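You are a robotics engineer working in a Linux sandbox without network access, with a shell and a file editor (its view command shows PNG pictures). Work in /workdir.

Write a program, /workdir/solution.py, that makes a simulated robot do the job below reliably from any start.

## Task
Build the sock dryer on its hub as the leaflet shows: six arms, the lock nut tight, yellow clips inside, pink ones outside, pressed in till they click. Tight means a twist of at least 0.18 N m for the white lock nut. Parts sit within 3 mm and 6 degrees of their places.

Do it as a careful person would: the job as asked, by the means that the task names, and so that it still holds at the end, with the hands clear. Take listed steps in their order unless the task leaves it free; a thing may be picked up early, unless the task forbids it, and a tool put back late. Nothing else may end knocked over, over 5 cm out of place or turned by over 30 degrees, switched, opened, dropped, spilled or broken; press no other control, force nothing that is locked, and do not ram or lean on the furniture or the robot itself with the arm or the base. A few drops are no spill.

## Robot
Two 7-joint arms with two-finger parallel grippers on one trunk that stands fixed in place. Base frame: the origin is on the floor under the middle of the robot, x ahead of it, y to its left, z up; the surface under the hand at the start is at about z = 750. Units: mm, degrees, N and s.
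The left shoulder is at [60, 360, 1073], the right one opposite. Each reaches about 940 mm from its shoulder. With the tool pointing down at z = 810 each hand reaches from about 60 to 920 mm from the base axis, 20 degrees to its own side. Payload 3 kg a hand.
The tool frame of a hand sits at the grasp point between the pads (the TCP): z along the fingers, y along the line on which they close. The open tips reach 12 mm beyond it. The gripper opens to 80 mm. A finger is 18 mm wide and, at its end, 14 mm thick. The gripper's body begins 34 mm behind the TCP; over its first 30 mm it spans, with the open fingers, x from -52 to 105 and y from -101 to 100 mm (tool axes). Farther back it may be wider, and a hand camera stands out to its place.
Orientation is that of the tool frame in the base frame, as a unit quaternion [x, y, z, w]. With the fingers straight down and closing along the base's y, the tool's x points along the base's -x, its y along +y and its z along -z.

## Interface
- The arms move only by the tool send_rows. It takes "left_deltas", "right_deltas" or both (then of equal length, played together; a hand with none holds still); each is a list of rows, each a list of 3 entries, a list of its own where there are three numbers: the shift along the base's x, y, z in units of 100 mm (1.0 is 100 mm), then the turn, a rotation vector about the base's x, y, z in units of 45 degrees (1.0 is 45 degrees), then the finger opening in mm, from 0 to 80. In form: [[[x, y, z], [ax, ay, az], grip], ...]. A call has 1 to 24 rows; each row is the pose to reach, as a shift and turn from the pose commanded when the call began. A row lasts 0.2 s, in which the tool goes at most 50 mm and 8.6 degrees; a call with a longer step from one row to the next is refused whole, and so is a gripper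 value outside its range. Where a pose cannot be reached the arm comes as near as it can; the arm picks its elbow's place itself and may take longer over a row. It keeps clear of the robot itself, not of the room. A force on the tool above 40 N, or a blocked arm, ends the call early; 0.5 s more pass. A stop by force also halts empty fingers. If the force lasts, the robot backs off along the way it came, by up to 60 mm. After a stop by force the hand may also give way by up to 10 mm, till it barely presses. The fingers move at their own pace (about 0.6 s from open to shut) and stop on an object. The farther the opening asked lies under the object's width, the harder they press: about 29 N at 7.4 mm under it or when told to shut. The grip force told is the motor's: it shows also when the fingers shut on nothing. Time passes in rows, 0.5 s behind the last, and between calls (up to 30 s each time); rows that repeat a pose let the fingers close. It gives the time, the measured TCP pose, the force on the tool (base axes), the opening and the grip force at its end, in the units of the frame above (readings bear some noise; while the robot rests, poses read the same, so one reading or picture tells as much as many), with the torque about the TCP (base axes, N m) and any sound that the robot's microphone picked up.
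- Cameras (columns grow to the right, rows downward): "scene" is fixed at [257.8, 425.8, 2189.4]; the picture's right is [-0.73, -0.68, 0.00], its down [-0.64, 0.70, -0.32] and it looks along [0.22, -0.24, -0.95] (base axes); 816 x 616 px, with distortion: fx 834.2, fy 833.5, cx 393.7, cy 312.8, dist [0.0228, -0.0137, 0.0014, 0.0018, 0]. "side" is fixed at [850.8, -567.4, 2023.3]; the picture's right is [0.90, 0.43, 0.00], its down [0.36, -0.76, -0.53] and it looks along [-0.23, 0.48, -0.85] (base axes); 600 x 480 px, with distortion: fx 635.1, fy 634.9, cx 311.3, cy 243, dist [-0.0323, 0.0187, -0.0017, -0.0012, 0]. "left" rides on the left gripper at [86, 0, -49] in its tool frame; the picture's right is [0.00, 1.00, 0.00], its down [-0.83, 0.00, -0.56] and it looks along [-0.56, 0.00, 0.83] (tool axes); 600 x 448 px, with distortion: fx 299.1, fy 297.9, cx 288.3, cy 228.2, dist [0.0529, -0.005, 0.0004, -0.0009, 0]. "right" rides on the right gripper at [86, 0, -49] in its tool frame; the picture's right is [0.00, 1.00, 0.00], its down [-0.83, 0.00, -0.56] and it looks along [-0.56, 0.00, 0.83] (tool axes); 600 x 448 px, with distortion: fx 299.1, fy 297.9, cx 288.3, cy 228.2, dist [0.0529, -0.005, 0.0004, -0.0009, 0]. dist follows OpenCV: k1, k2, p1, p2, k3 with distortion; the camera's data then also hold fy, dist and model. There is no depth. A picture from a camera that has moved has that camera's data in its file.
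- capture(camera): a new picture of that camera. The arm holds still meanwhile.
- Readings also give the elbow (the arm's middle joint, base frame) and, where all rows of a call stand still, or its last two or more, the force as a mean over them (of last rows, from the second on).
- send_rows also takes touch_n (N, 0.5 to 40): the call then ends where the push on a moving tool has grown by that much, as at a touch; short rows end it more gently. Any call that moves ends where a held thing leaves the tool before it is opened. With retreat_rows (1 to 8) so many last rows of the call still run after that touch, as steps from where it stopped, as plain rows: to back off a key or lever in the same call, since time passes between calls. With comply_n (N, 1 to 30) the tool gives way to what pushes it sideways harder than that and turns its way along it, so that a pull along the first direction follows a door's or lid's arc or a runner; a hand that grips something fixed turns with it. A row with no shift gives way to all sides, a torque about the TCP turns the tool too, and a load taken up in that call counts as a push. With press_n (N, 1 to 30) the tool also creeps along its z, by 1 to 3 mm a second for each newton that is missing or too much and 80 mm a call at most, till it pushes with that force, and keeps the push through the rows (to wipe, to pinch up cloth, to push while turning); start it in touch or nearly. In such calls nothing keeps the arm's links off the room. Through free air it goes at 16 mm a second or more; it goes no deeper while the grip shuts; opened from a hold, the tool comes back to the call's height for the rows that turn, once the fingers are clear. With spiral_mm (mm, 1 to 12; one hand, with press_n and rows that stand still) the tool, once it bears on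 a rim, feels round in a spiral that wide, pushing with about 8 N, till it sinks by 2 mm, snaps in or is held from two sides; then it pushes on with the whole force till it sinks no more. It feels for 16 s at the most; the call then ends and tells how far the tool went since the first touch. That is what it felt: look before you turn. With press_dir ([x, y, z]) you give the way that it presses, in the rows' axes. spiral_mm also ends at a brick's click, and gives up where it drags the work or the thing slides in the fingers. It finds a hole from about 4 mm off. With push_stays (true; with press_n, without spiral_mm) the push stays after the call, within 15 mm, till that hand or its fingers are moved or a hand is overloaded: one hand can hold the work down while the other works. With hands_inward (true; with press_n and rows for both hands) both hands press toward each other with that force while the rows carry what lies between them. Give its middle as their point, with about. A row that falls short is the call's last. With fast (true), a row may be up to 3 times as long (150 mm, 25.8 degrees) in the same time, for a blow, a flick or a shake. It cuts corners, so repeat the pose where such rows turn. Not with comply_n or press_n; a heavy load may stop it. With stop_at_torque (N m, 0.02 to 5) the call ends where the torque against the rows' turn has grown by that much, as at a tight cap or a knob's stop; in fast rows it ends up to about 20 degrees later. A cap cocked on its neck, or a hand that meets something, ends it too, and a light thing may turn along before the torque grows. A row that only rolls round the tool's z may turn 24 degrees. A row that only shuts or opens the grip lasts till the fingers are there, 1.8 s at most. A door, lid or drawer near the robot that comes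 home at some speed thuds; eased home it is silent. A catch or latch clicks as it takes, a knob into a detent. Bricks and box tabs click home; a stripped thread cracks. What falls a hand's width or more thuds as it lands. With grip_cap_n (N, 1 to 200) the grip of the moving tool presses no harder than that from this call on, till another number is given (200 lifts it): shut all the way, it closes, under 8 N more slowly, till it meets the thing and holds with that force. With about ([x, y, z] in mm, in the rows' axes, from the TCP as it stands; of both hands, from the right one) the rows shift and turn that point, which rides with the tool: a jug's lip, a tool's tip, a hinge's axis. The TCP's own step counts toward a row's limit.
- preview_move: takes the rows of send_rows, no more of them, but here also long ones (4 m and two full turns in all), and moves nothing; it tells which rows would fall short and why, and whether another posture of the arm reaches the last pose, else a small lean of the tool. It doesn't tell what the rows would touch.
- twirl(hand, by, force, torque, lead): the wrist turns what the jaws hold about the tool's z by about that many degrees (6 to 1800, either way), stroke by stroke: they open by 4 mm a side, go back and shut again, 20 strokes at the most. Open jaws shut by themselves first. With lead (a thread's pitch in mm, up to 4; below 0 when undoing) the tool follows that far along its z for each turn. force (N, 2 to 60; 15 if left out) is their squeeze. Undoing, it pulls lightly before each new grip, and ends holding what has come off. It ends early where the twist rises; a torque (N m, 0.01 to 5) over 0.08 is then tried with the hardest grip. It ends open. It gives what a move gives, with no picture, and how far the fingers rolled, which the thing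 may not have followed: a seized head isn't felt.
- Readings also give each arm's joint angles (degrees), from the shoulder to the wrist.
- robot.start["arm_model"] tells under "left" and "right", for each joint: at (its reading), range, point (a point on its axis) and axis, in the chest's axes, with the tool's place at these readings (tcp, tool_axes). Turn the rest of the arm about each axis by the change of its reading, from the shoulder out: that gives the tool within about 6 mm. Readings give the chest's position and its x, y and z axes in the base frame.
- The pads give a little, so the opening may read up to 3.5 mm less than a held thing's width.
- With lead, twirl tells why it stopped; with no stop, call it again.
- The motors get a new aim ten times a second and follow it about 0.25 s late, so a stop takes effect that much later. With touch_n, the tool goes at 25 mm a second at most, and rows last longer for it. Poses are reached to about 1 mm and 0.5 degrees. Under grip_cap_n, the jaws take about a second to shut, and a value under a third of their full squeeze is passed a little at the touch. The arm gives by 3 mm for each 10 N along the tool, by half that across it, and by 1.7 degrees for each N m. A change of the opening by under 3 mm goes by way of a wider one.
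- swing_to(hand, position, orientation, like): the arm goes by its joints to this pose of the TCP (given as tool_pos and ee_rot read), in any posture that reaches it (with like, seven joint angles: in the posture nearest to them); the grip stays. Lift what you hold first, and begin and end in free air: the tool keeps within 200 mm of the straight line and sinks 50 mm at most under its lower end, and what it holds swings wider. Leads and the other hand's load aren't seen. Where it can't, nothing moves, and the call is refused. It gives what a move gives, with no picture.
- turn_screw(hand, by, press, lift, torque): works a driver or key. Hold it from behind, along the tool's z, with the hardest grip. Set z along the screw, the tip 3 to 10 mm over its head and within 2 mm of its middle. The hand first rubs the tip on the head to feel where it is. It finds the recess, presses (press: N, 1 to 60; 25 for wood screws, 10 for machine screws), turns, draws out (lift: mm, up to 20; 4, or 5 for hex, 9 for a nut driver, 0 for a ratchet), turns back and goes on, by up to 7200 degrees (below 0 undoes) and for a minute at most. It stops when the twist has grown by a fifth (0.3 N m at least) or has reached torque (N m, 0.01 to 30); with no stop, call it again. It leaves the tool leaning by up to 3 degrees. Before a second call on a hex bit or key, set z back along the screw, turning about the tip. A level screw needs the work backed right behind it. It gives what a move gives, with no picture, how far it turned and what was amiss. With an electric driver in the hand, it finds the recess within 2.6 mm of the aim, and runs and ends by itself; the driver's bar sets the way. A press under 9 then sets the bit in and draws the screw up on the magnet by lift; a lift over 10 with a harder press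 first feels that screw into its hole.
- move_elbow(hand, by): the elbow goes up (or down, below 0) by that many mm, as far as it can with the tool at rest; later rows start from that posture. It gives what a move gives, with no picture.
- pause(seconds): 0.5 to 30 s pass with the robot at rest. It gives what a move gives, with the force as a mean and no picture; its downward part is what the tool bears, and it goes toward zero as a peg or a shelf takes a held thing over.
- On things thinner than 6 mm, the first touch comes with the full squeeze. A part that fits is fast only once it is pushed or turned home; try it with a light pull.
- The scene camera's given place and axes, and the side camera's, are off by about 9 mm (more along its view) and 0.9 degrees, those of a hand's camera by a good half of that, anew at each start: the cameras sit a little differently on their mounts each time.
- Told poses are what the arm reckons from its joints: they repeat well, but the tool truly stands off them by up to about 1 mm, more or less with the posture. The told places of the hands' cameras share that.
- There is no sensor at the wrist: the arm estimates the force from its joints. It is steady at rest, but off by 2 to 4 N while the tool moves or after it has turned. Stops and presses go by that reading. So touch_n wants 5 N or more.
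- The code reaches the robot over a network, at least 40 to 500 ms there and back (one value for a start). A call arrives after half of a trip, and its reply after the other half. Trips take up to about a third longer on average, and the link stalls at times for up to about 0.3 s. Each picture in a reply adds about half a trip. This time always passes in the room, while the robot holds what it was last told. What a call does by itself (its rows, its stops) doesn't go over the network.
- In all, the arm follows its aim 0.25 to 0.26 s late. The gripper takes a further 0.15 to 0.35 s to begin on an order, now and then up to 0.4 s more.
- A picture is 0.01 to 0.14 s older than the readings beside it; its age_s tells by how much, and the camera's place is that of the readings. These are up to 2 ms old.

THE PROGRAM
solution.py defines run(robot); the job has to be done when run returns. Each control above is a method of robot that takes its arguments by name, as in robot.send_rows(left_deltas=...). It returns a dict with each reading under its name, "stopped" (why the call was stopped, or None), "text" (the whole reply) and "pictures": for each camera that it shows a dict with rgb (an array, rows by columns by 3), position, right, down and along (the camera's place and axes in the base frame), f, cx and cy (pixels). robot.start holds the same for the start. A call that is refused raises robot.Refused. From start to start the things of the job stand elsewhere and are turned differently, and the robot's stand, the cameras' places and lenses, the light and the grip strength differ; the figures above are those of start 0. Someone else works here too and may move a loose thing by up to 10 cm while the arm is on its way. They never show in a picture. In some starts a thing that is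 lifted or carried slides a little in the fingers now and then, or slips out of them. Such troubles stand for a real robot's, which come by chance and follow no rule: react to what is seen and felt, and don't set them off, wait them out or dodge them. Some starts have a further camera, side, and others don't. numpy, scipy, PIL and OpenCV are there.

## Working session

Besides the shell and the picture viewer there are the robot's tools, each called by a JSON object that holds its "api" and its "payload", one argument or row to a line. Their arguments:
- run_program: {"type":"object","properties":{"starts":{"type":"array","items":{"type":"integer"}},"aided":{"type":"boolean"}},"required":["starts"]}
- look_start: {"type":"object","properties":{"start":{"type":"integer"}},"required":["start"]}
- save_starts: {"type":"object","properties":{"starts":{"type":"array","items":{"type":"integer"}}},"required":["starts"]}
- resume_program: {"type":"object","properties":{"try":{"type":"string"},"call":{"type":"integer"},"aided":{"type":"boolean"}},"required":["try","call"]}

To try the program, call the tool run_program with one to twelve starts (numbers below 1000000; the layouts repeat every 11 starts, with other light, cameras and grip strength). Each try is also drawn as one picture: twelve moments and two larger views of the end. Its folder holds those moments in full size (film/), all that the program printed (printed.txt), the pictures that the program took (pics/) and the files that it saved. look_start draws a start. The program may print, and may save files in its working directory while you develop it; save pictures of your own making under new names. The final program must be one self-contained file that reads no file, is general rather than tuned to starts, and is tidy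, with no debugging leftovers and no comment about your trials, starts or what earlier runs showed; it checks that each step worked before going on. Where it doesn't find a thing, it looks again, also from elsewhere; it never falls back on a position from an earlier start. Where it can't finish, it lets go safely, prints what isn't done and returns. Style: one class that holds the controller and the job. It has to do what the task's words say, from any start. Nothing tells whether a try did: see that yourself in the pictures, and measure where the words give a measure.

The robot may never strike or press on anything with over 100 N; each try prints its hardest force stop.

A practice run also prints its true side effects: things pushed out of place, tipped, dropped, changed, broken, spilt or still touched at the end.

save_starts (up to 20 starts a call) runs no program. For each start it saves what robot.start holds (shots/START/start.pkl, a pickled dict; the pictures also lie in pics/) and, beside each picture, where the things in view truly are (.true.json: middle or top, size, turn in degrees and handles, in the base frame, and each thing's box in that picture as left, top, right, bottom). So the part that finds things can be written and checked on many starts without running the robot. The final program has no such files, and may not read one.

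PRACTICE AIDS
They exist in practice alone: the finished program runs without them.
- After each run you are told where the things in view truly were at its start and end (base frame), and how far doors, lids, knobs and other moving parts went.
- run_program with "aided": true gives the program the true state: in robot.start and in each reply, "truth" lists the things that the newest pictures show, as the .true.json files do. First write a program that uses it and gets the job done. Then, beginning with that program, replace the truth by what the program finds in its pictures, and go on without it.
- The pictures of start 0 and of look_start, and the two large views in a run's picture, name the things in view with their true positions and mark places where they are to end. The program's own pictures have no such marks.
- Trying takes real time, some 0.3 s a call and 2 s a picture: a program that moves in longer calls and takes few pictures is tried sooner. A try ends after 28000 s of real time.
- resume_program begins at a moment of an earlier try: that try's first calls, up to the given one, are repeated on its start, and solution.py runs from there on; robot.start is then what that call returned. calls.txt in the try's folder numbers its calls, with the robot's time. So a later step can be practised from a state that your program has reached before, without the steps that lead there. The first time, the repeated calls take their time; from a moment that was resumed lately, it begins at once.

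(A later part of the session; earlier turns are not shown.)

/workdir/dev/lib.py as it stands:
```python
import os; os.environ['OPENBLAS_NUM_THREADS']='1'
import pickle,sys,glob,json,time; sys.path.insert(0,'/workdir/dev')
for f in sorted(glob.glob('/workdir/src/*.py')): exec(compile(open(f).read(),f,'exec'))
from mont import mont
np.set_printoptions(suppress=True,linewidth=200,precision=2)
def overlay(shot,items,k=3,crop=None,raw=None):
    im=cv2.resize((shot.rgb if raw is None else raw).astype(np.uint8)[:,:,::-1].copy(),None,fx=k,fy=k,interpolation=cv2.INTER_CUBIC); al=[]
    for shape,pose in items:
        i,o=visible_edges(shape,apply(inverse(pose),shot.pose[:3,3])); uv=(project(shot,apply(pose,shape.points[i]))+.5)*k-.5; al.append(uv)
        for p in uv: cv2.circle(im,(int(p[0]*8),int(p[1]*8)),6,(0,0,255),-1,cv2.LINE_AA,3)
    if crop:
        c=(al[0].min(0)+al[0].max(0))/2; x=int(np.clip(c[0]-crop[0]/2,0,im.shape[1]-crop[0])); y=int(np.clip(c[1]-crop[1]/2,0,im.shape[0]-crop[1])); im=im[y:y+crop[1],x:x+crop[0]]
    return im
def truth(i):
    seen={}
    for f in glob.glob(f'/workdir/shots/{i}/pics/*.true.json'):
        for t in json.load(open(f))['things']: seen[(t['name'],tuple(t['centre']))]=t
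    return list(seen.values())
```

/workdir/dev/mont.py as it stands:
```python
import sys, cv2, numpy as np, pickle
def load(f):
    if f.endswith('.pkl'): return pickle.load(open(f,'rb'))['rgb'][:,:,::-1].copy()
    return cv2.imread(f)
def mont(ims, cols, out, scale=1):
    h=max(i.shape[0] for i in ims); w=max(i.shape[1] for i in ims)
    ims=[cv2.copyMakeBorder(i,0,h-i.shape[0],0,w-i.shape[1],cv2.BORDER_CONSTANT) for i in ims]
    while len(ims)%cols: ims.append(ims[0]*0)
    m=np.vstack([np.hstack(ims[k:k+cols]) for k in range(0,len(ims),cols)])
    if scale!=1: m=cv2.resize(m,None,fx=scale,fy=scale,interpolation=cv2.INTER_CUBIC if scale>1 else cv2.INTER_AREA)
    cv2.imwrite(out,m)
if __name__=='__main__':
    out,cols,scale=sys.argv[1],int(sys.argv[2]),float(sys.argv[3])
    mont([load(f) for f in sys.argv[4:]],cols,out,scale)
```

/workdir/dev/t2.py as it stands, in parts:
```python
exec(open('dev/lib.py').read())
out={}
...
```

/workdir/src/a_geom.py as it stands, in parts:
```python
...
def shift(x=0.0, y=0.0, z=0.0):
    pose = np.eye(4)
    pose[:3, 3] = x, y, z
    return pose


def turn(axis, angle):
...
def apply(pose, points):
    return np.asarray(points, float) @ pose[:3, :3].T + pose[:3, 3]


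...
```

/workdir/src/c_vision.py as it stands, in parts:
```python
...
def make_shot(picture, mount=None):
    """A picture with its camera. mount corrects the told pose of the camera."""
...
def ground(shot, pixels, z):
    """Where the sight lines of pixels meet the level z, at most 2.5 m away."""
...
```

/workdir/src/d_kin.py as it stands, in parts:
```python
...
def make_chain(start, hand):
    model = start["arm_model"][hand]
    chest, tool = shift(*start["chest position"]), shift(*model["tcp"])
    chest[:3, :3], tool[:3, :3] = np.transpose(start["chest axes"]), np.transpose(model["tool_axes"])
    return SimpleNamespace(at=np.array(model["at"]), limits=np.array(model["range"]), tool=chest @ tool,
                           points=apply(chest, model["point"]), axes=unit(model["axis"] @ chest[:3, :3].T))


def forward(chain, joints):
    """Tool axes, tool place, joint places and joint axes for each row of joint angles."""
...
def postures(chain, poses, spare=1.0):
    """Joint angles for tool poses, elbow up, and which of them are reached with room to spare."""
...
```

View /workdir/start0/pics/000_scene.png

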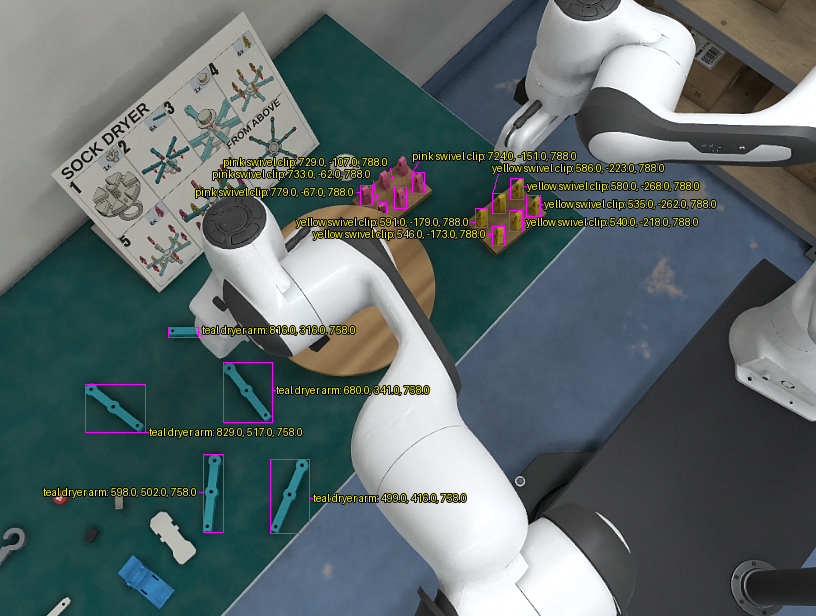

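View /workdir/runs/005_start3/film.png

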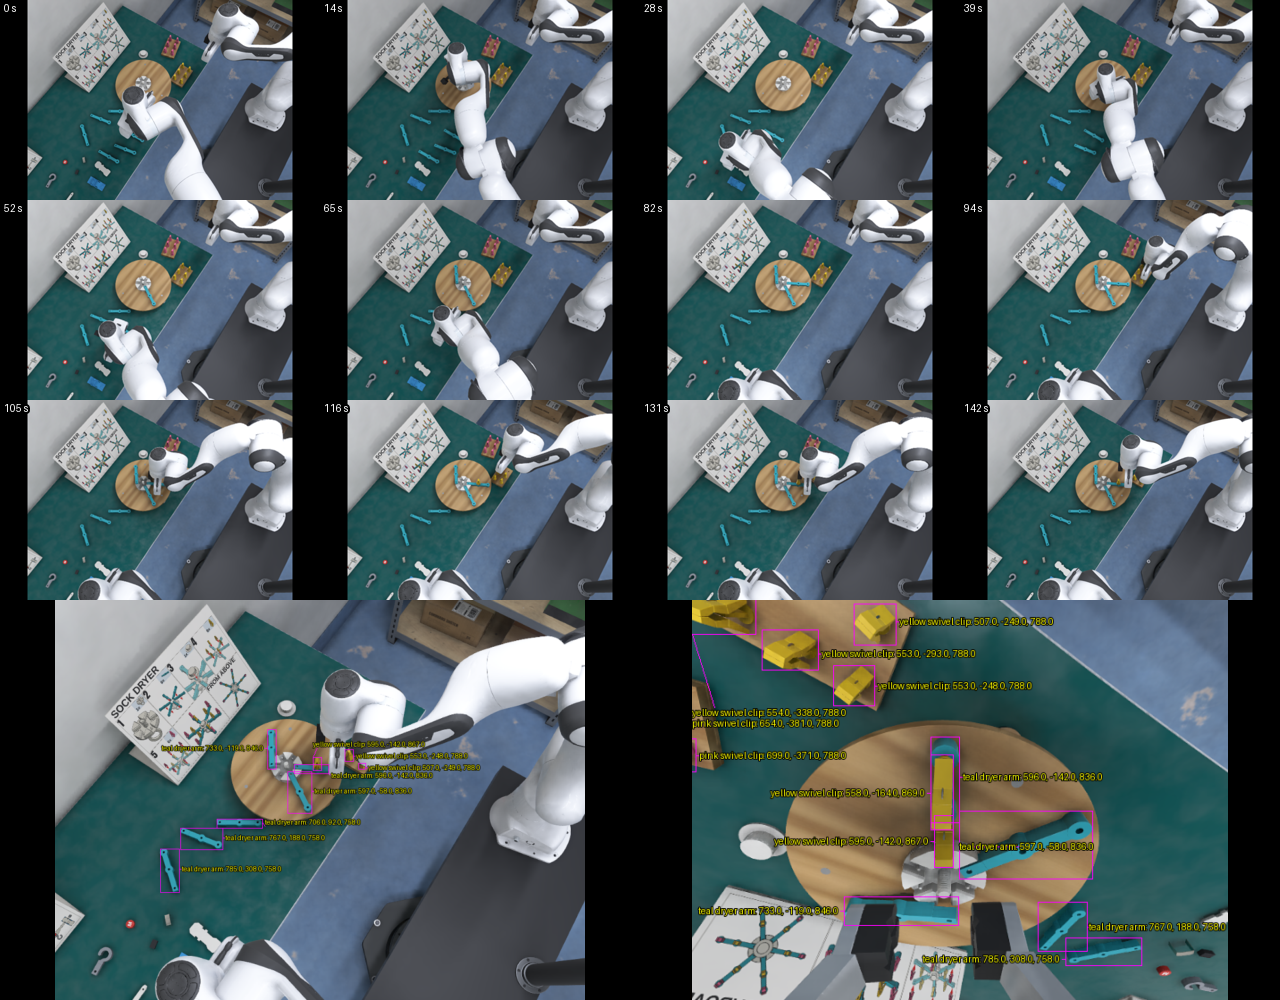

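```bash
cd /workdir && ls v runs/005_start3 runs/004_start3 runs/003_start0 && python3 -c "
import pickle
d=pickle.load(open('shots/0/start.pkl','rb'))
for k,v in d.items():
    if k=='pictures':
        for c,p in v.items(): print(c,{a:(b if a!='rgb' else b.shape) for a,b in p.items()})
    else: print(k,':',v)
"; cat shots/0/pics/000_scene.true.json | head -c 1500
```

```text
runs/003_start0:
a0.pkl
arm0.pkl
arm1.pkl
c0.pkl
c1.pkl
calls.txt
d.pkl
film
film.png
h0.pkl
h1.pkl
leaf0.pkl
leaf1.pkl
leaf2.pkl
n0.pkl
pics
printed.txt
s.pkl
solution.py

runs/004_start3:
arm0.pkl
arm1.pkl
arm2.pkl
arm3.pkl
arm4.pkl
arm5.pkl
arm6.pkl
calls.txt
clip0.pkl
clip1.pkl
clip2.pkl
clip3.pkl
clip4.pkl
clip5.pkl
clip6.pkl
clip7.pkl
film
film.png
hand0.pkl
hand1.pkl
held0.pkl
held1.pkl
heldc0.pkl
heldc1.pkl
heldc2.pkl
hub0.pkl
hub1.pkl
hub2.pkl
hub3.pkl
hub4.pkl
hub5.pkl
hub6.pkl
hub7.pkl
leaf0.pkl
leaf1.pkl
nut0.pkl
nut1.pkl
pics
printed.txt
solution.py

runs/005_start3:
arm0_0.pkl
arm0_1.pkl
arm0_2.pkl
arm0_3.pkl
arm0_4.pkl
arm1_0.pkl
arm1_1.pkl
arm1_2.pkl
arm1_3.pkl
arm1_4.pkl
arm2_0.pkl
arm2_1.pkl
arm2_2.pkl
arm2_3.pkl
arm2_4.pkl
calls.txt
clip0_0.pkl
clip0_1.pkl
clip0_2.pkl
clip0_3.pkl
clip1_0.pkl
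clip1_1.pkl
clip1_2.pkl
clip1_3.pkl
film
film.png
hub0.pkl
hub1.pkl
hub2.pkl
hub3.pkl
hub4.pkl
hub5.pkl
nut0.pkl
nut1.pkl
pics
printed.txt
solution.py

v:
a.png
b.png
c.png
sc0.png
sc1.png
sc2.png
stopped : None
text : time_s: 0.0
left_tool_pos: [637.5, 257.4, 1109.5]
left_ee_rot: [0.0, 1.0, 0.0, 0.0]
left_ft_force: [0.0, 0.0, 0.0]
left_wrist_torque: [0.0, 0.0, 0.0]
left_opening: 79.9
left_finger_force: 0.1
left_joint angles: [7.1, 5.2, 3.1, 106.2, -0.3, 68.5, 10.3]
left_elbow: [169.0, 341.8, 1380.2]
right_tool_pos: [527.7, -184.4, 1153.1]
right_ee_rot: [0.0, 1.0, 0.0, 0.0]
right_ft_force: [0.0, 0.0, 0.0]
right_wrist_torque: [0.0, 0.0, 0.0]
right_opening: 79.9
right_finger_force: 0.1
right_joint angles: [13.5, -11.1, 6.6, 118.8, 1.3, 72.3, 19.5]
right_elbow: [76.9, -345.9, 1399.0]
chest position: [0.1, -0.1, 1073.0]
chest axes: [[1.0, -0.0002, 0.0], [0.0002, 1.0, 0.0], [0.0, 0.0, 1.0]]
time_s : 0.0
left_tool_pos : [637.5, 257.4, 1109.5]
left_ee_rot : [0.0, 1.0, 0.0, 0.0]
left_ft_force : [0.0, 0.0, 0.0]
left_wrist_torque : [0.0, 0.0, 0.0]
left_opening : 79.9
left_finger_force : 0.1
left_joint angles : [7.1, 5.2, 3.1, 106.2, -0.3, 68.5, 10.3]
left_elbow : [169.0, 341.8, 1380.2]
right_tool_pos : [527.7, -184.4, 1153.1]
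right_ee_rot : [0.0, 1.0, 0.0, 0.0]
right_ft_force : [0.0, 0.0, 0.0]
right_wrist_torque : [0.0, 0.0, 0.0]
right_opening : 79.9
right_finger_force : 0.1
right_joint angles : [13.5, -11.1, 6.6, 118.8, 1.3, 72.3, 19.5]
right_elbow : [76.9, -345.9, 1399.0]
chest position : [0.1, -0.1, 1073.0]
chest axes : [[1.0, -0.0002, 0.0], [0.0002, 1.0, 0.0], [0.0, 0.0, 1.0]]
scene {'position': array([ 257.8,  425.8, 2189.4]), 'right': array([-0.7347, -0.6784,  0.    ]), 'down': array([-0.6426,  0.6959, -0.3206]), 'along': array([ 0.2175, -0.2355, -0.9472]), 'f': 834.2, 'cx': 393.7, 'cy': 312.8, 'fy': 833.5, 'dist': array([ 0.0228, -0.0137,  0.0014,  0.0018,  0.    ]), 'model': 'radial', 'age_s': 0.1, 'rgb': (616, 816, 3)}
right {'position': array([ 442.5, -184.3, 1201.7]), 'right': array([1.e-04, 1.e+00, 2.e-04]), 'down': array([ 8.272e-01, -2.000e-04,  5.619e-01]), 'along': array([ 5.619e-01,  2.000e-04, -8.273e-01]), 'f': 299.1, 'cx': 288.3, 'cy': 228.2, 'fy': 297.9, 'dist': array([ 0.0529, -0.005 ,  0.0004, -0.0009,  0.    ]), 'model': 'radial', 'age_s': 0.037, 'rgb': (448, 600, 3)}
left {'position': array([ 551. ,  257.5, 1158.2]), 'right': array([-9.e-04,  1.e+00,  6.e-04]), 'down': array([8.267e-01, 4.000e-04, 5.626e-01]), 'along': array([ 0.5626,  0.001 , -0.8267]), 'f': 299.1, 'cx': 288.3, 'cy': 228.2, 'fy': 297.9, 'dist': array([ 0.0529, -0.005 ,  0.0004, -0.0009,  0.    ]), 'model': 'radial', 'age_s': 0.017, 'rgb': (448, 600, 3)}
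side {'position': array([ 850.8, -567.4, 2023.3]), 'right': array([0.9021, 0.4316, 0.    ]), 'down': array([ 0.3649, -0.7628, -0.5338]), 'along': array([-0.2304,  0.4816, -0.8456]), 'f': 635.1, 'cx': 311.3, 'cy': 243.0, 'fy': 634.9, 'dist': array([-0.0323,  0.0187, -0.0017, -0.0012,  0.    ]), 'model': 'radial', 'age_s': 0.067, 'rgb': (480, 600, 3)}
arm_model : {'left': {'at': [7.13, 5.22, 3.05, 106.24, -0.32, 68.53, 10.34], 'range': [[-164.0, 164.0], [-99.0, 99.0], [-164.0, 164.0], [6.0, 174.0], [-164.0, 164.0], [-33.0, 179.0], [-209.0, 119.0]], 'point': [[60.0, 360.0, 0.0], [60.0, 360.0, 0.0], [88.5, 356.4, 314.7], [169.4, 341.9, 307.2], [550.8, 273.1, 243.5], [550.8, 273.1, 243.5], [637.4, 257.4, 136.6]], 'axis': [[0.0, 0.0, -1.0], [0.1241, 0.9923, 0.0], [-0.0903, 0.0113, -0.9959], [0.1766, 0.9843, -0.0048], [-0.9158, 0.1661, 0.3657], [0.1786, 0.9839, 0.0003], [-0.0003, -0.0003, 1.0]], 'slides': [False, False, False, False, False, False, False], 'tcp': [637.5, 257.5, 36.6], 'tool_axes': [[-1.0, -0.0009, -0.0003], [-0.0009, 1.0, 0.0003], [0.0003, 0.0003, -1.0]]}, 'right': {'at': [13.46, -11.06, 6.58, 118.76, 1.33, 72.26, 19.52], 'range': [[-164.0, 164.0], [-99.0, 99.0], [-164.0, 164.0], [6.0, 174.0], [-164.0, 164.0], [-33.0, 179.0], [-209.0, 119.0]], 'point': [[60.0, -360.0, 0.0], [60.0, -360.0, 0.0], [1.0, -374.1, 310.1], [77.0, -346.2, 325.9], [444.8, -213.8, 287.2], [444.8, -213.8, 287.2], [527.7, -184.4, 180.2]], 'axis': [[0.0, 0.0, 1.0], [-0.2328, 0.9725, 0.0], [-0.1866, -0.0447, 0.9814], [-0.3407, 0.9399, -0.022], [0.8976, 0.3182, -0.3051], [-0.3341, 0.9425, 0.0001], [-0.0004, -0.0001, -1.0]], 'slides': [False, False, False, False, False, False, False], 'tcp': [527.7, -184.4, 80.2], 'tool_axes': [[-1.0, 0.0, 0.0004], [0.0, 1.0, -0.0001], [-0.0004, -0.0001, -1.0]]}}
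{"time_s": 0.0, "things": [{"name": "teal dryer arm", "centre": [839.0, 180.0, 758.0], "size": [126.0, 21.0, 16.0], "yaw": -88.0, "tilt": 0, "foot_top_z": [750.0, 766.0]}, {"name": "teal dryer arm", "centre": [680.0, 341.0, 758.0], "size": [126.0, 21.0, 16.0], "yaw": -8.0, "tilt": 0, "foot_top_z": [750.0, 766.0], "box": [223, 362, 272, 422]}, {"name": "teal dryer arm", "centre": [598.0, 502.0, 758.0], "size": [126.0, 21.0, 16.0], "yaw": -49.0, "tilt": 0, "foot_top_z": [750.0, 766.0], "box": [203, 454, 223, 532]}, {"name": "teal dryer arm", "centre": [816.0, 316.0, 758.0], "size": [126.0, 21.0, 16.0], "yaw": -136.0, "tilt": 0, "foot_top_z": [750.0, 766.0], "box": [168, 327, 198, 337]}, {"name": "teal dryer arm", "centre": [499.0, 416.0, 758.0], "size": [126.0, 21.0, 16.0], "yaw": -69.0, "tilt": 0, "foot_top_z": [750.0, 766.0], "box": [270, 459, 309, 533]}, {"name": "teal dryer arm", "centre": [829.0, 517.0, 758.0], "size": [126.0, 21.0, 16.0], "yaw": 6.0, "tilt": 0, "foot_top_z": [750.0, 766.0], "box": [85, 384, 145, 432]}, {"name": "yellow swivel clip", "centre": [546.0, -173.0, 788.0], "size": [23.0, 13.0, 63.0], "yaw": -22.0, "tilt": 0, "foot_top_z": [757.0, 820.0], "box": [492, 226, 504, 245]}, {"name": "yellow swivel clip", "centre": [540.0, -218.0, 788.0], "size": [23.0, 13.0, 63.0], "yaw": -11.0, "tilt": 0, "foot_top_z": [757.0, 820.0], "box": [509, 210, 522, 231]}, {"name": "yellow swivel clip", "centre": [535.0, -262.0, 788.0], "size": [23.0, 13.0, 63.0], "yaw": 0.0, 
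```

```bash
cd /workdir && cat > dev/lay.py <<'EOF'
HUB={0:(671,99),1:(520,50),2:(670,-51),3:(670,-100),4:(671,51),5:(618,-103),6:(571,-53),7:(421,49),8:(721,-100),9:(619,-52),10:(672,-50)}
LEAF={0:(937,114,0),1:(754,127,-2),2:(935,-137,0),3:(931,-110,0),4:(935,60,0),5:(870,-127,3),6:(826,-70,0),7:(665,56,1),8:(938,1,15),9:(835,-120,-3),10:(914,-127,6)}
NUT={0:(859,-90),1:(682,-121),2:(857,-328),3:(810,-293),4:(883,-251),5:(799,12),6:(749,-168),7:(645,-217),8:(560,-227),9:(453,-454),10:(662,-240)}
EOF
cat > dev/t3.py <<'EOF'
exec(open('dev/lib.py').read()); exec(open('dev/lay.py').read())
ims=[]
for i in range(11):
    im=np.full((400,520,3),255,np.uint8)
    P=lambda p:(int((600-p[1])*.43),int((1100-p[0])*.43))
    cv2.circle(im,P(HUB[i]),int(157*.43),(60,120,180),1); cv2.circle(im,P(NUT[i]),int(29*.43),(0,0,0),1)
    L=shift(*LEAF[i][:2])@turn('z',LEAF[i][2]); cv2.line(im,P(apply(L,[0,-212,0])),P(apply(L,[0,212,0])),(0,0,0),2)
    for s in(1,-1): cv2.circle(im,P((60,360*s)),int(807*.43),(200,200,200),1)
    seen={}
    for j in (i,i+11,i+22):
        if j<31:
            for t in truth(j): seen[(t['name'],tuple(t['centre']))]=t
    for t in seen.values():
        T=shift(*t['centre'])@turn('z',t['yaw'])
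        if 'arm' in t['name']: cv2.arrowedLine(im,P(apply(T,[-63,0,0])),P(apply(T,[63,0,0])),(150,150,0),2)
        else: cv2.line(im,P(apply(T,[-11,0,0])),P(apply(T,[11,0,0])),(0,180,220) if 'yellow' in t['name'] else (180,80,255),3)
    cv2.putText(im,str(i)+' n=%d'%len(seen),(5,20),0,.6,(0,0,0),2); cv2.rectangle(im,(0,0),(519,399),(0,0,0),1)
    ims.append(im)
mont(ims,3,'v/a.png')
EOF
python3 dev/t3.py
```

```text
(no output)
```

View /workdir/v/a.png

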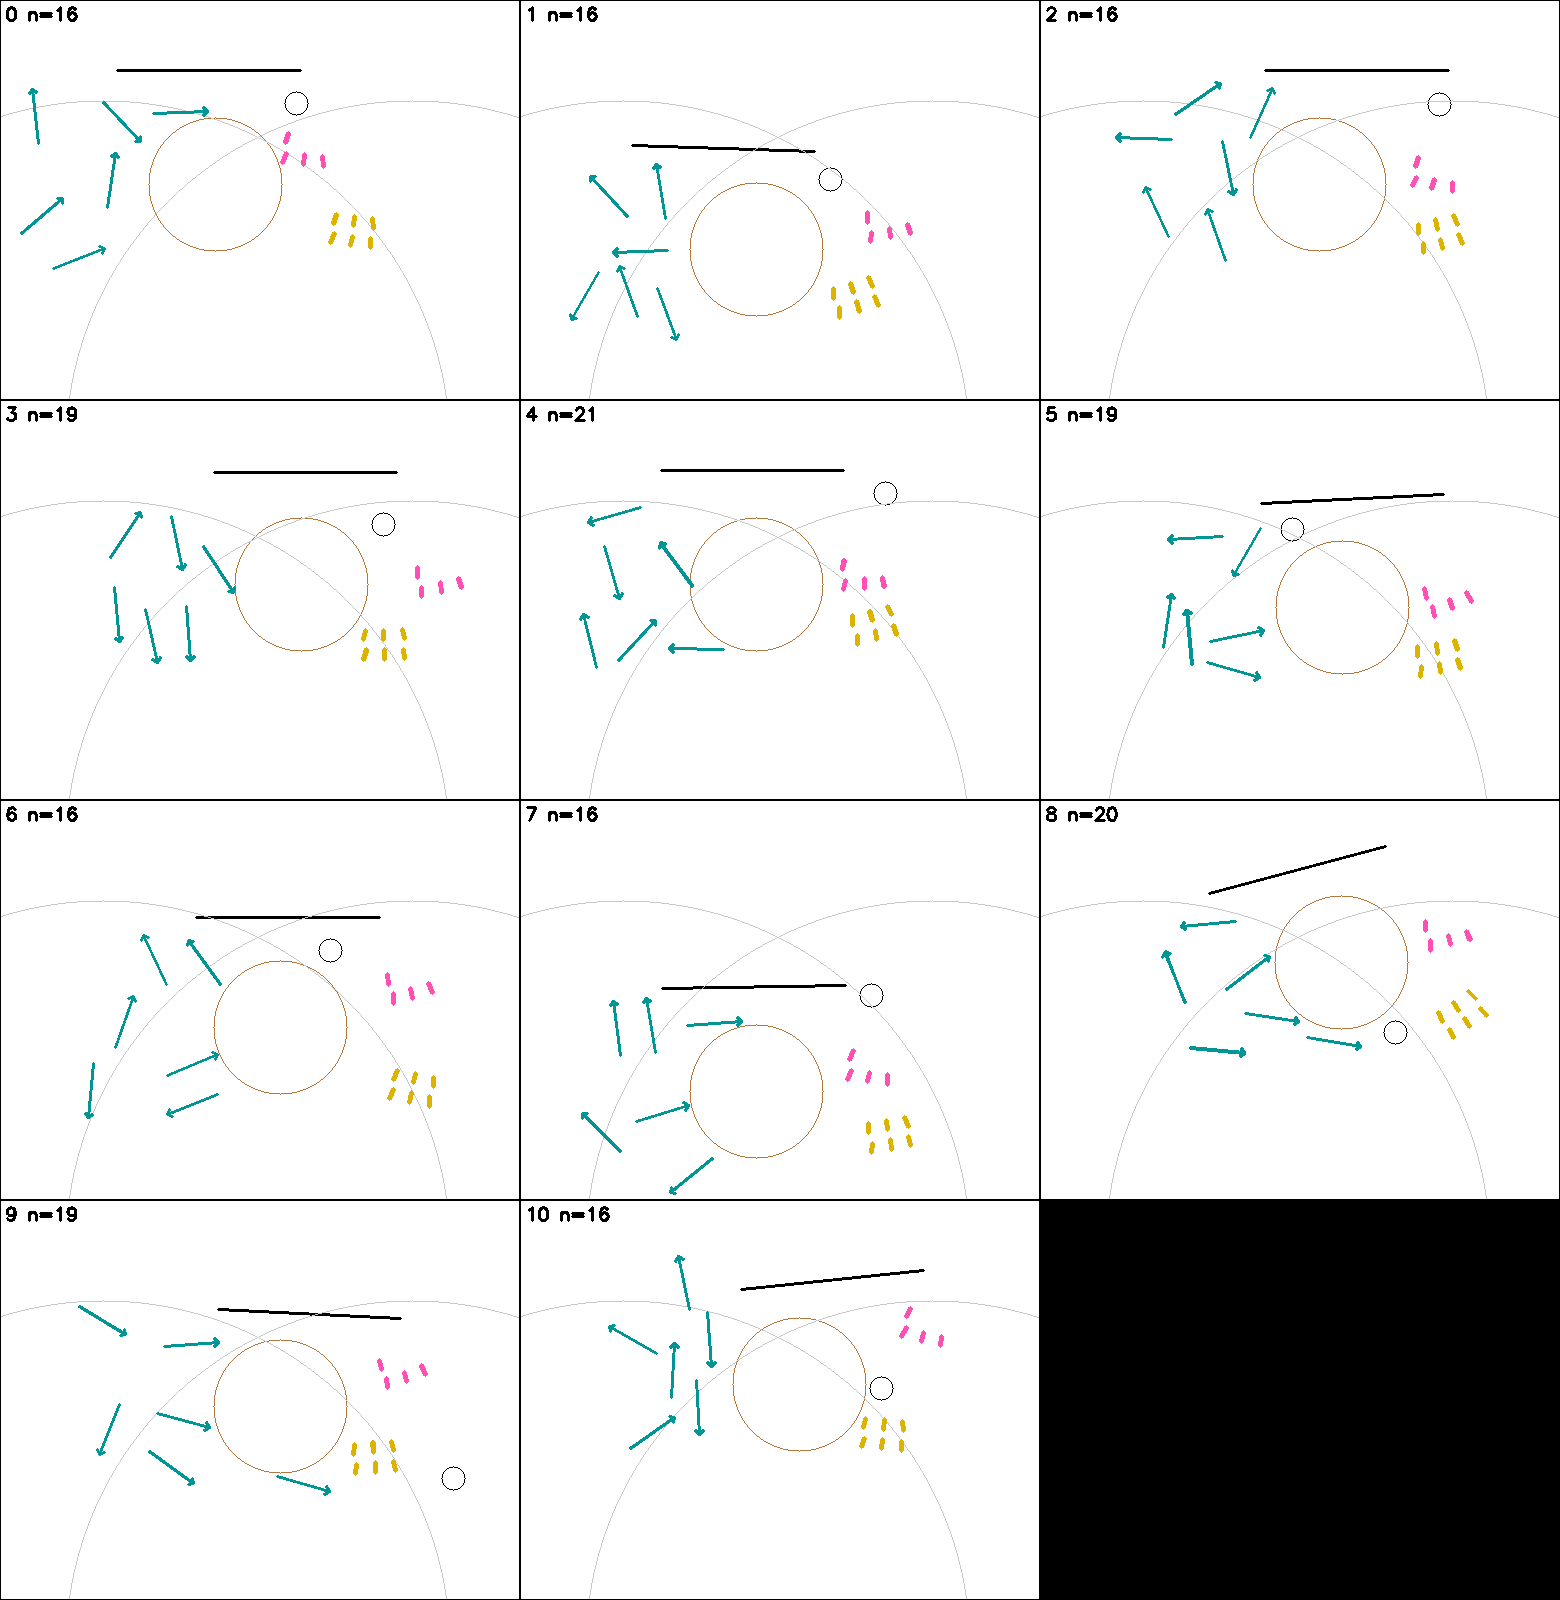

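```bash
cd /workdir && cat > dev/t4.py <<'EOF'
exec(open('dev/lib.py').read())
import re
d=pickle.load(open('shots/3/start.pkl','rb'))
C={h:make_chain(d,h) for h in HANDS}
for l in open('runs/005_start3/printed.txt').read().split('\n'):
    m=re.search(r't [\d.]+ (\[.*?\]) (\[.*?\]) F.* q (\[.*?\])',l)
    if not m or l.startswith('z8'): continue
    p,q,j=[np.array(eval(x)) for x in m.groups()]
    T=shift(*p); T[:3,:3]=Rotation.from_quat(q).as_matrix()
    h=min(C,key=lambda h:np.linalg.norm(forward(C[h],j[None])[1][0]-p))
    J,ok=postures(C[h],[T])
    print(l[:8],h,p,q,j,'fk',forward(C[h],j[None])[1][0]-p,'ik',J[0].round(),ok)
t=time.time(); postures(C['left'],[T]*1000); print(time.time()-t)
t=time.time(); postures(C['left'],[T]); print(time.time()-t)
s=make_shot(pickle.load(open('shots/0/start.pkl','rb'))['pictures']['scene'])
for z in (0,500,900,1200): print(z,ground(s,[(650,5),(816,135)],z).round().tolist())
EOF
python3 dev/t4.py; grep -n ">>" runs/005_start3/printed.txt | head -12 | cut -c1-400; grep -i -n "reach" runs/004_start3/printed.txt | head -3 | cut -c1-400
```

```text
hub0 [65 left [657.7 -91.  940. ] [ 0.3   0.95 -0.    0.  ] [ 27.2  45.1  14.3  71.8 -10.9  64.4   7. ] fk [-0.16 -0.02 -0.22] ik [37. 44. -0. 72.  0. 64.  2.] [ True]
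hub1 [66 left [665.5 -95.9 965.9] [ 0.3   0.95  0.03 -0.09] [ 32.4  63.   12.8  33.7 -10.6  94.4   4.5] fk [ 0.83  0.34 -0.24] ik [37. 58.  0. 50.  0. 91.  2.] [False]
hub2 [ 6 left [ 662.5 -105.8  932. ] [-0.34  0.94  0.    0.  ] [36.3 48.   2.3 66.6 -2.1 65.4 78.5] fk [-0.3  -0.63 -0.39] ik [38. 48. -0. 67. -0. 65. 78.] [ True]
hub3 [67 left [673.5 -90.9 931.5] [0.82 0.57 0.   0.  ] [ 20.2  50.8  25.6  66.3 -21.4  67.3 -64.6] fk [-0.04  0.31 -0.67] ik [ 36.  48.  -0.  67.   0.  65. -74.] [ True]
hub4 [64 left [641.6 -89.  927.1] [ 0.96 -0.17  0.21  0.04] [   9.5   38.4   32.3   98.3  -50.5   31.9 -128.2] fk [ 0.26 -0.26  0.14] ik [  38.   33.   -0.  101.  -19.   23. -147.] [ True]
hub5 [62 left [624.5 -68.  946. ] [ 0.3   0.95 -0.04  0.12] [ 23.9  29.7  14.7 101.5 -13.3  35.3  10.7] fk [-0.08  0.14 -0.3 ] ik [ 37.  29.  -0. 102.  -1.  35.   3.] [ True]
grasp t  left [620.7 329.2 764.8] [-0.04  1.    0.    0.  ] [  1.6  33.7   1.3 122.6  -2.6  23.8  10.1] fk [ 0.1   0.56 -0.13] ik [  3.  34.  -0. 123.  -1.  24.   9.] [ True]
over [61 left [613.7 -66.7 862. ] [0.26 0.97 0.   0.  ] [ 26.2  41.3  13.7  90.7 -11.9  49.3  14.4] fk [ 0.03 -0.12  0.33] ik [38. 40.  0. 91. -0. 49.  8.] [ True]
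in t 39. left [614.1 -66.9 842.4] [ 0.26  0.97  0.   -0.  ] [ 26.6  43.4  13.3  90.1 -12.3  48.   14.6] fk [-0.3  -1.15  0.57] ik [38. 42.  0. 90.  0. 47.  8.] [ True]
grasp t  left [570.8 252.1 765.3] [ 0.99  0.11  0.   -0.  ] [  -8.9   31.6   17.7  129.7  -25.4   21.9 -136.9] fk [ 0.22 -0.82  0.03] ik [  12.   30.   -0.  131.   -0.   20. -155.] [ True]
over [ 7 left [ 716.4 -108.5  898.3] [0.33 0.94 0.   0.  ] [33.4 71.9  7.1 28.7 -7.  79.7 -1.3] fk [ 0.29  0.59 -0.81] ik [36. 65. -0. 50. -0. 74. -3.] [False]
in t 58. left [ 716.2 -109.7  891.6] [0.32 0.95 0.   0.  ] [33.9 73.5  6.2 26.6 -6.1 80.  -0.4] fk [ 0.17 -0.14  0.02] ik [36. 65. -0. 50. -0. 74. -2.] [False]
grasp t  left [575.  162.4 764.6] [-0.04  1.    0.    0.  ] [ 26.9  32.8  -5.2 124.7   6.9  22.7  20.4] fk [0.34 0.24 0.3 ] ik [ 21.  33.  -0. 125.  -0.  22.  25.] [ True]
over [ 6 left [ 613.7 -133.6  862.4] [-0.26  0.97 -0.    0.  ] [46.5 48.7 -6.5 76.3  5.9 55.3 68.9] fk [-0.59 -0.67 -0.32] ik [42. 48.  0. 77. -0. 55. 72.] [ True]
in t 75. left [ 614.3 -134.   842.5] [-0.26  0.97 -0.    0.  ] [46.3 50.6 -6.3 75.9  6.1 53.7 68.8] fk [-0.1  -0.53  0.47] ik [42. 50.  0. 76.  0. 53. 72.] [ True]
grasp t  right [ 509.4 -339.2  806. ] [-0.07  1.   -0.    0.  ] [  3.5  16.   -0.7 146.4   0.4  17.4  -5.5] fk [-0.01  0.05  0.37] ik [  3.  16.  -0. 146.  -0.  17.  -5.] [ True]
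over [ 5 right [ 597.2 -142.   899.1] [-0.26  0.97 -0.    0.  ] [ 13.9  18.9   8.3 121.   -4.5  40.   -4.7] fk [ 0.4  -0.55  0.74] ik [ 22.  19.  -0. 121.  -0.  40.  -8.] [ True]
relax t  right [ 599.  -141.2  881.3] [-0.26  0.97  0.    0.  ] [ 14.   21.2   8.2 120.9  -4.9  37.7  -4.7] fk [-0.1   0.26 -0.31] ik [ 22.  21.  -0. 121.  -0.  38.  -8.] [ True]
pull t 1 right [ 596.8 -141.   881.6] [-0.26  0.97  0.    0.  ] [ 13.8  20.9   8.4 121.2  -4.4  37.8  -4.7] fk [ 0.26 -0.08  0.31] ik [ 22.  21.   0. 121.   0.  38.  -8.] [ True]
grasp t  right [ 507.5 -293.1  806.2] [ 0.02  1.   -0.   -0.  ] [  6.6  16.3   1.6 145.7  -2.   18.2  12.8] fk [-0.16 -0.47  0.09] ik [  9.  16.  -0. 146.  -1.  18.  12.] [ True]
over [ 5 right [ 552.7 -168.8  899.5] [-0.26  0.97 -0.    0.  ] [ 12.3  11.9   8.8 131.6  -3.5  36.7  -6.2] fk [ 0.15 -0.77  0.18] ik [ 21.  12.   0. 132.  -1.  37.  -8.] [ True]
relax t  right [ 552.4 -170.   878.2] [-0.26  0.97  0.    0.01] [ 12.3  14.3   8.6 132.5  -4.1  32.9  -6. ] fk [-0.74 -0.36 -0.45] ik [ 21.  14.  -0. 132.  -0.  33.  -9.] [ True]
pull t 1 right [ 551.1 -169.6  885.5] [-0.26  0.97  0.    0.  ] [ 12.   13.4   8.9 132.3  -3.1  34.3  -6.7] fk [ 0.15 -0.78 -0.36] ik [ 21.  13.   0. 132.   1.  34.  -9.] [ True]
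0.08886837959289551
0.008752107620239258
0 [[775.0, -1150.0, 319.0], [225.0, -1163.0, 260.0]]
500 [[725.0, -998.0, 500.0], [229.0, -965.0, 500.0]]
900 [[615.0, -661.0, 900.0], [236.0, -636.0, 900.0]]
1200 [[532.0, -408.0, 1200.0], [241.0, -389.0, 1200.0]]
9:    >> None [] []
14:    >> None ['left hand out of reach, approached as far as the arm can: row 3 (row 3: the arm is stretched; short by 5.0 mm and 0.0 degrees)', 'stops so far: 1, the hardest at 40 N'] ['left hand out of reach, approached as far as the arm can', 'stops so far']
18:    >> None ['stops so far: 1, the hardest at 40 N'] ['stops so far']
23:    >> None ['stops so far: 2, the hardest at 40 N'] ['stops so far']
25:    >> None ['stops so far: 2, the hardest at 40 N'] ['stops so far']
27:    >> None ['stops so far: 2, the hardest at 40 N'] ['stops so far']
29:    >> None ['stops so far: 2, the hardest at 40 N'] ['stops so far']
31:    >> None ['heard: snap', 'stops so far: 2, the hardest at 40 N'] ['heard', 'stops so far']
33:    >> None ['stops so far: 2, the hardest at 40 N'] ['stops so far']
35:    >> None ['stops so far: 2, the hardest at 40 N'] ['stops so far']
37:    >> None ['stops so far: 2, the hardest at 40 N'] ['stops so far']
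39:    >> None ['stops so far: 2, the hardest at 40 N'] ['stops so far']
```

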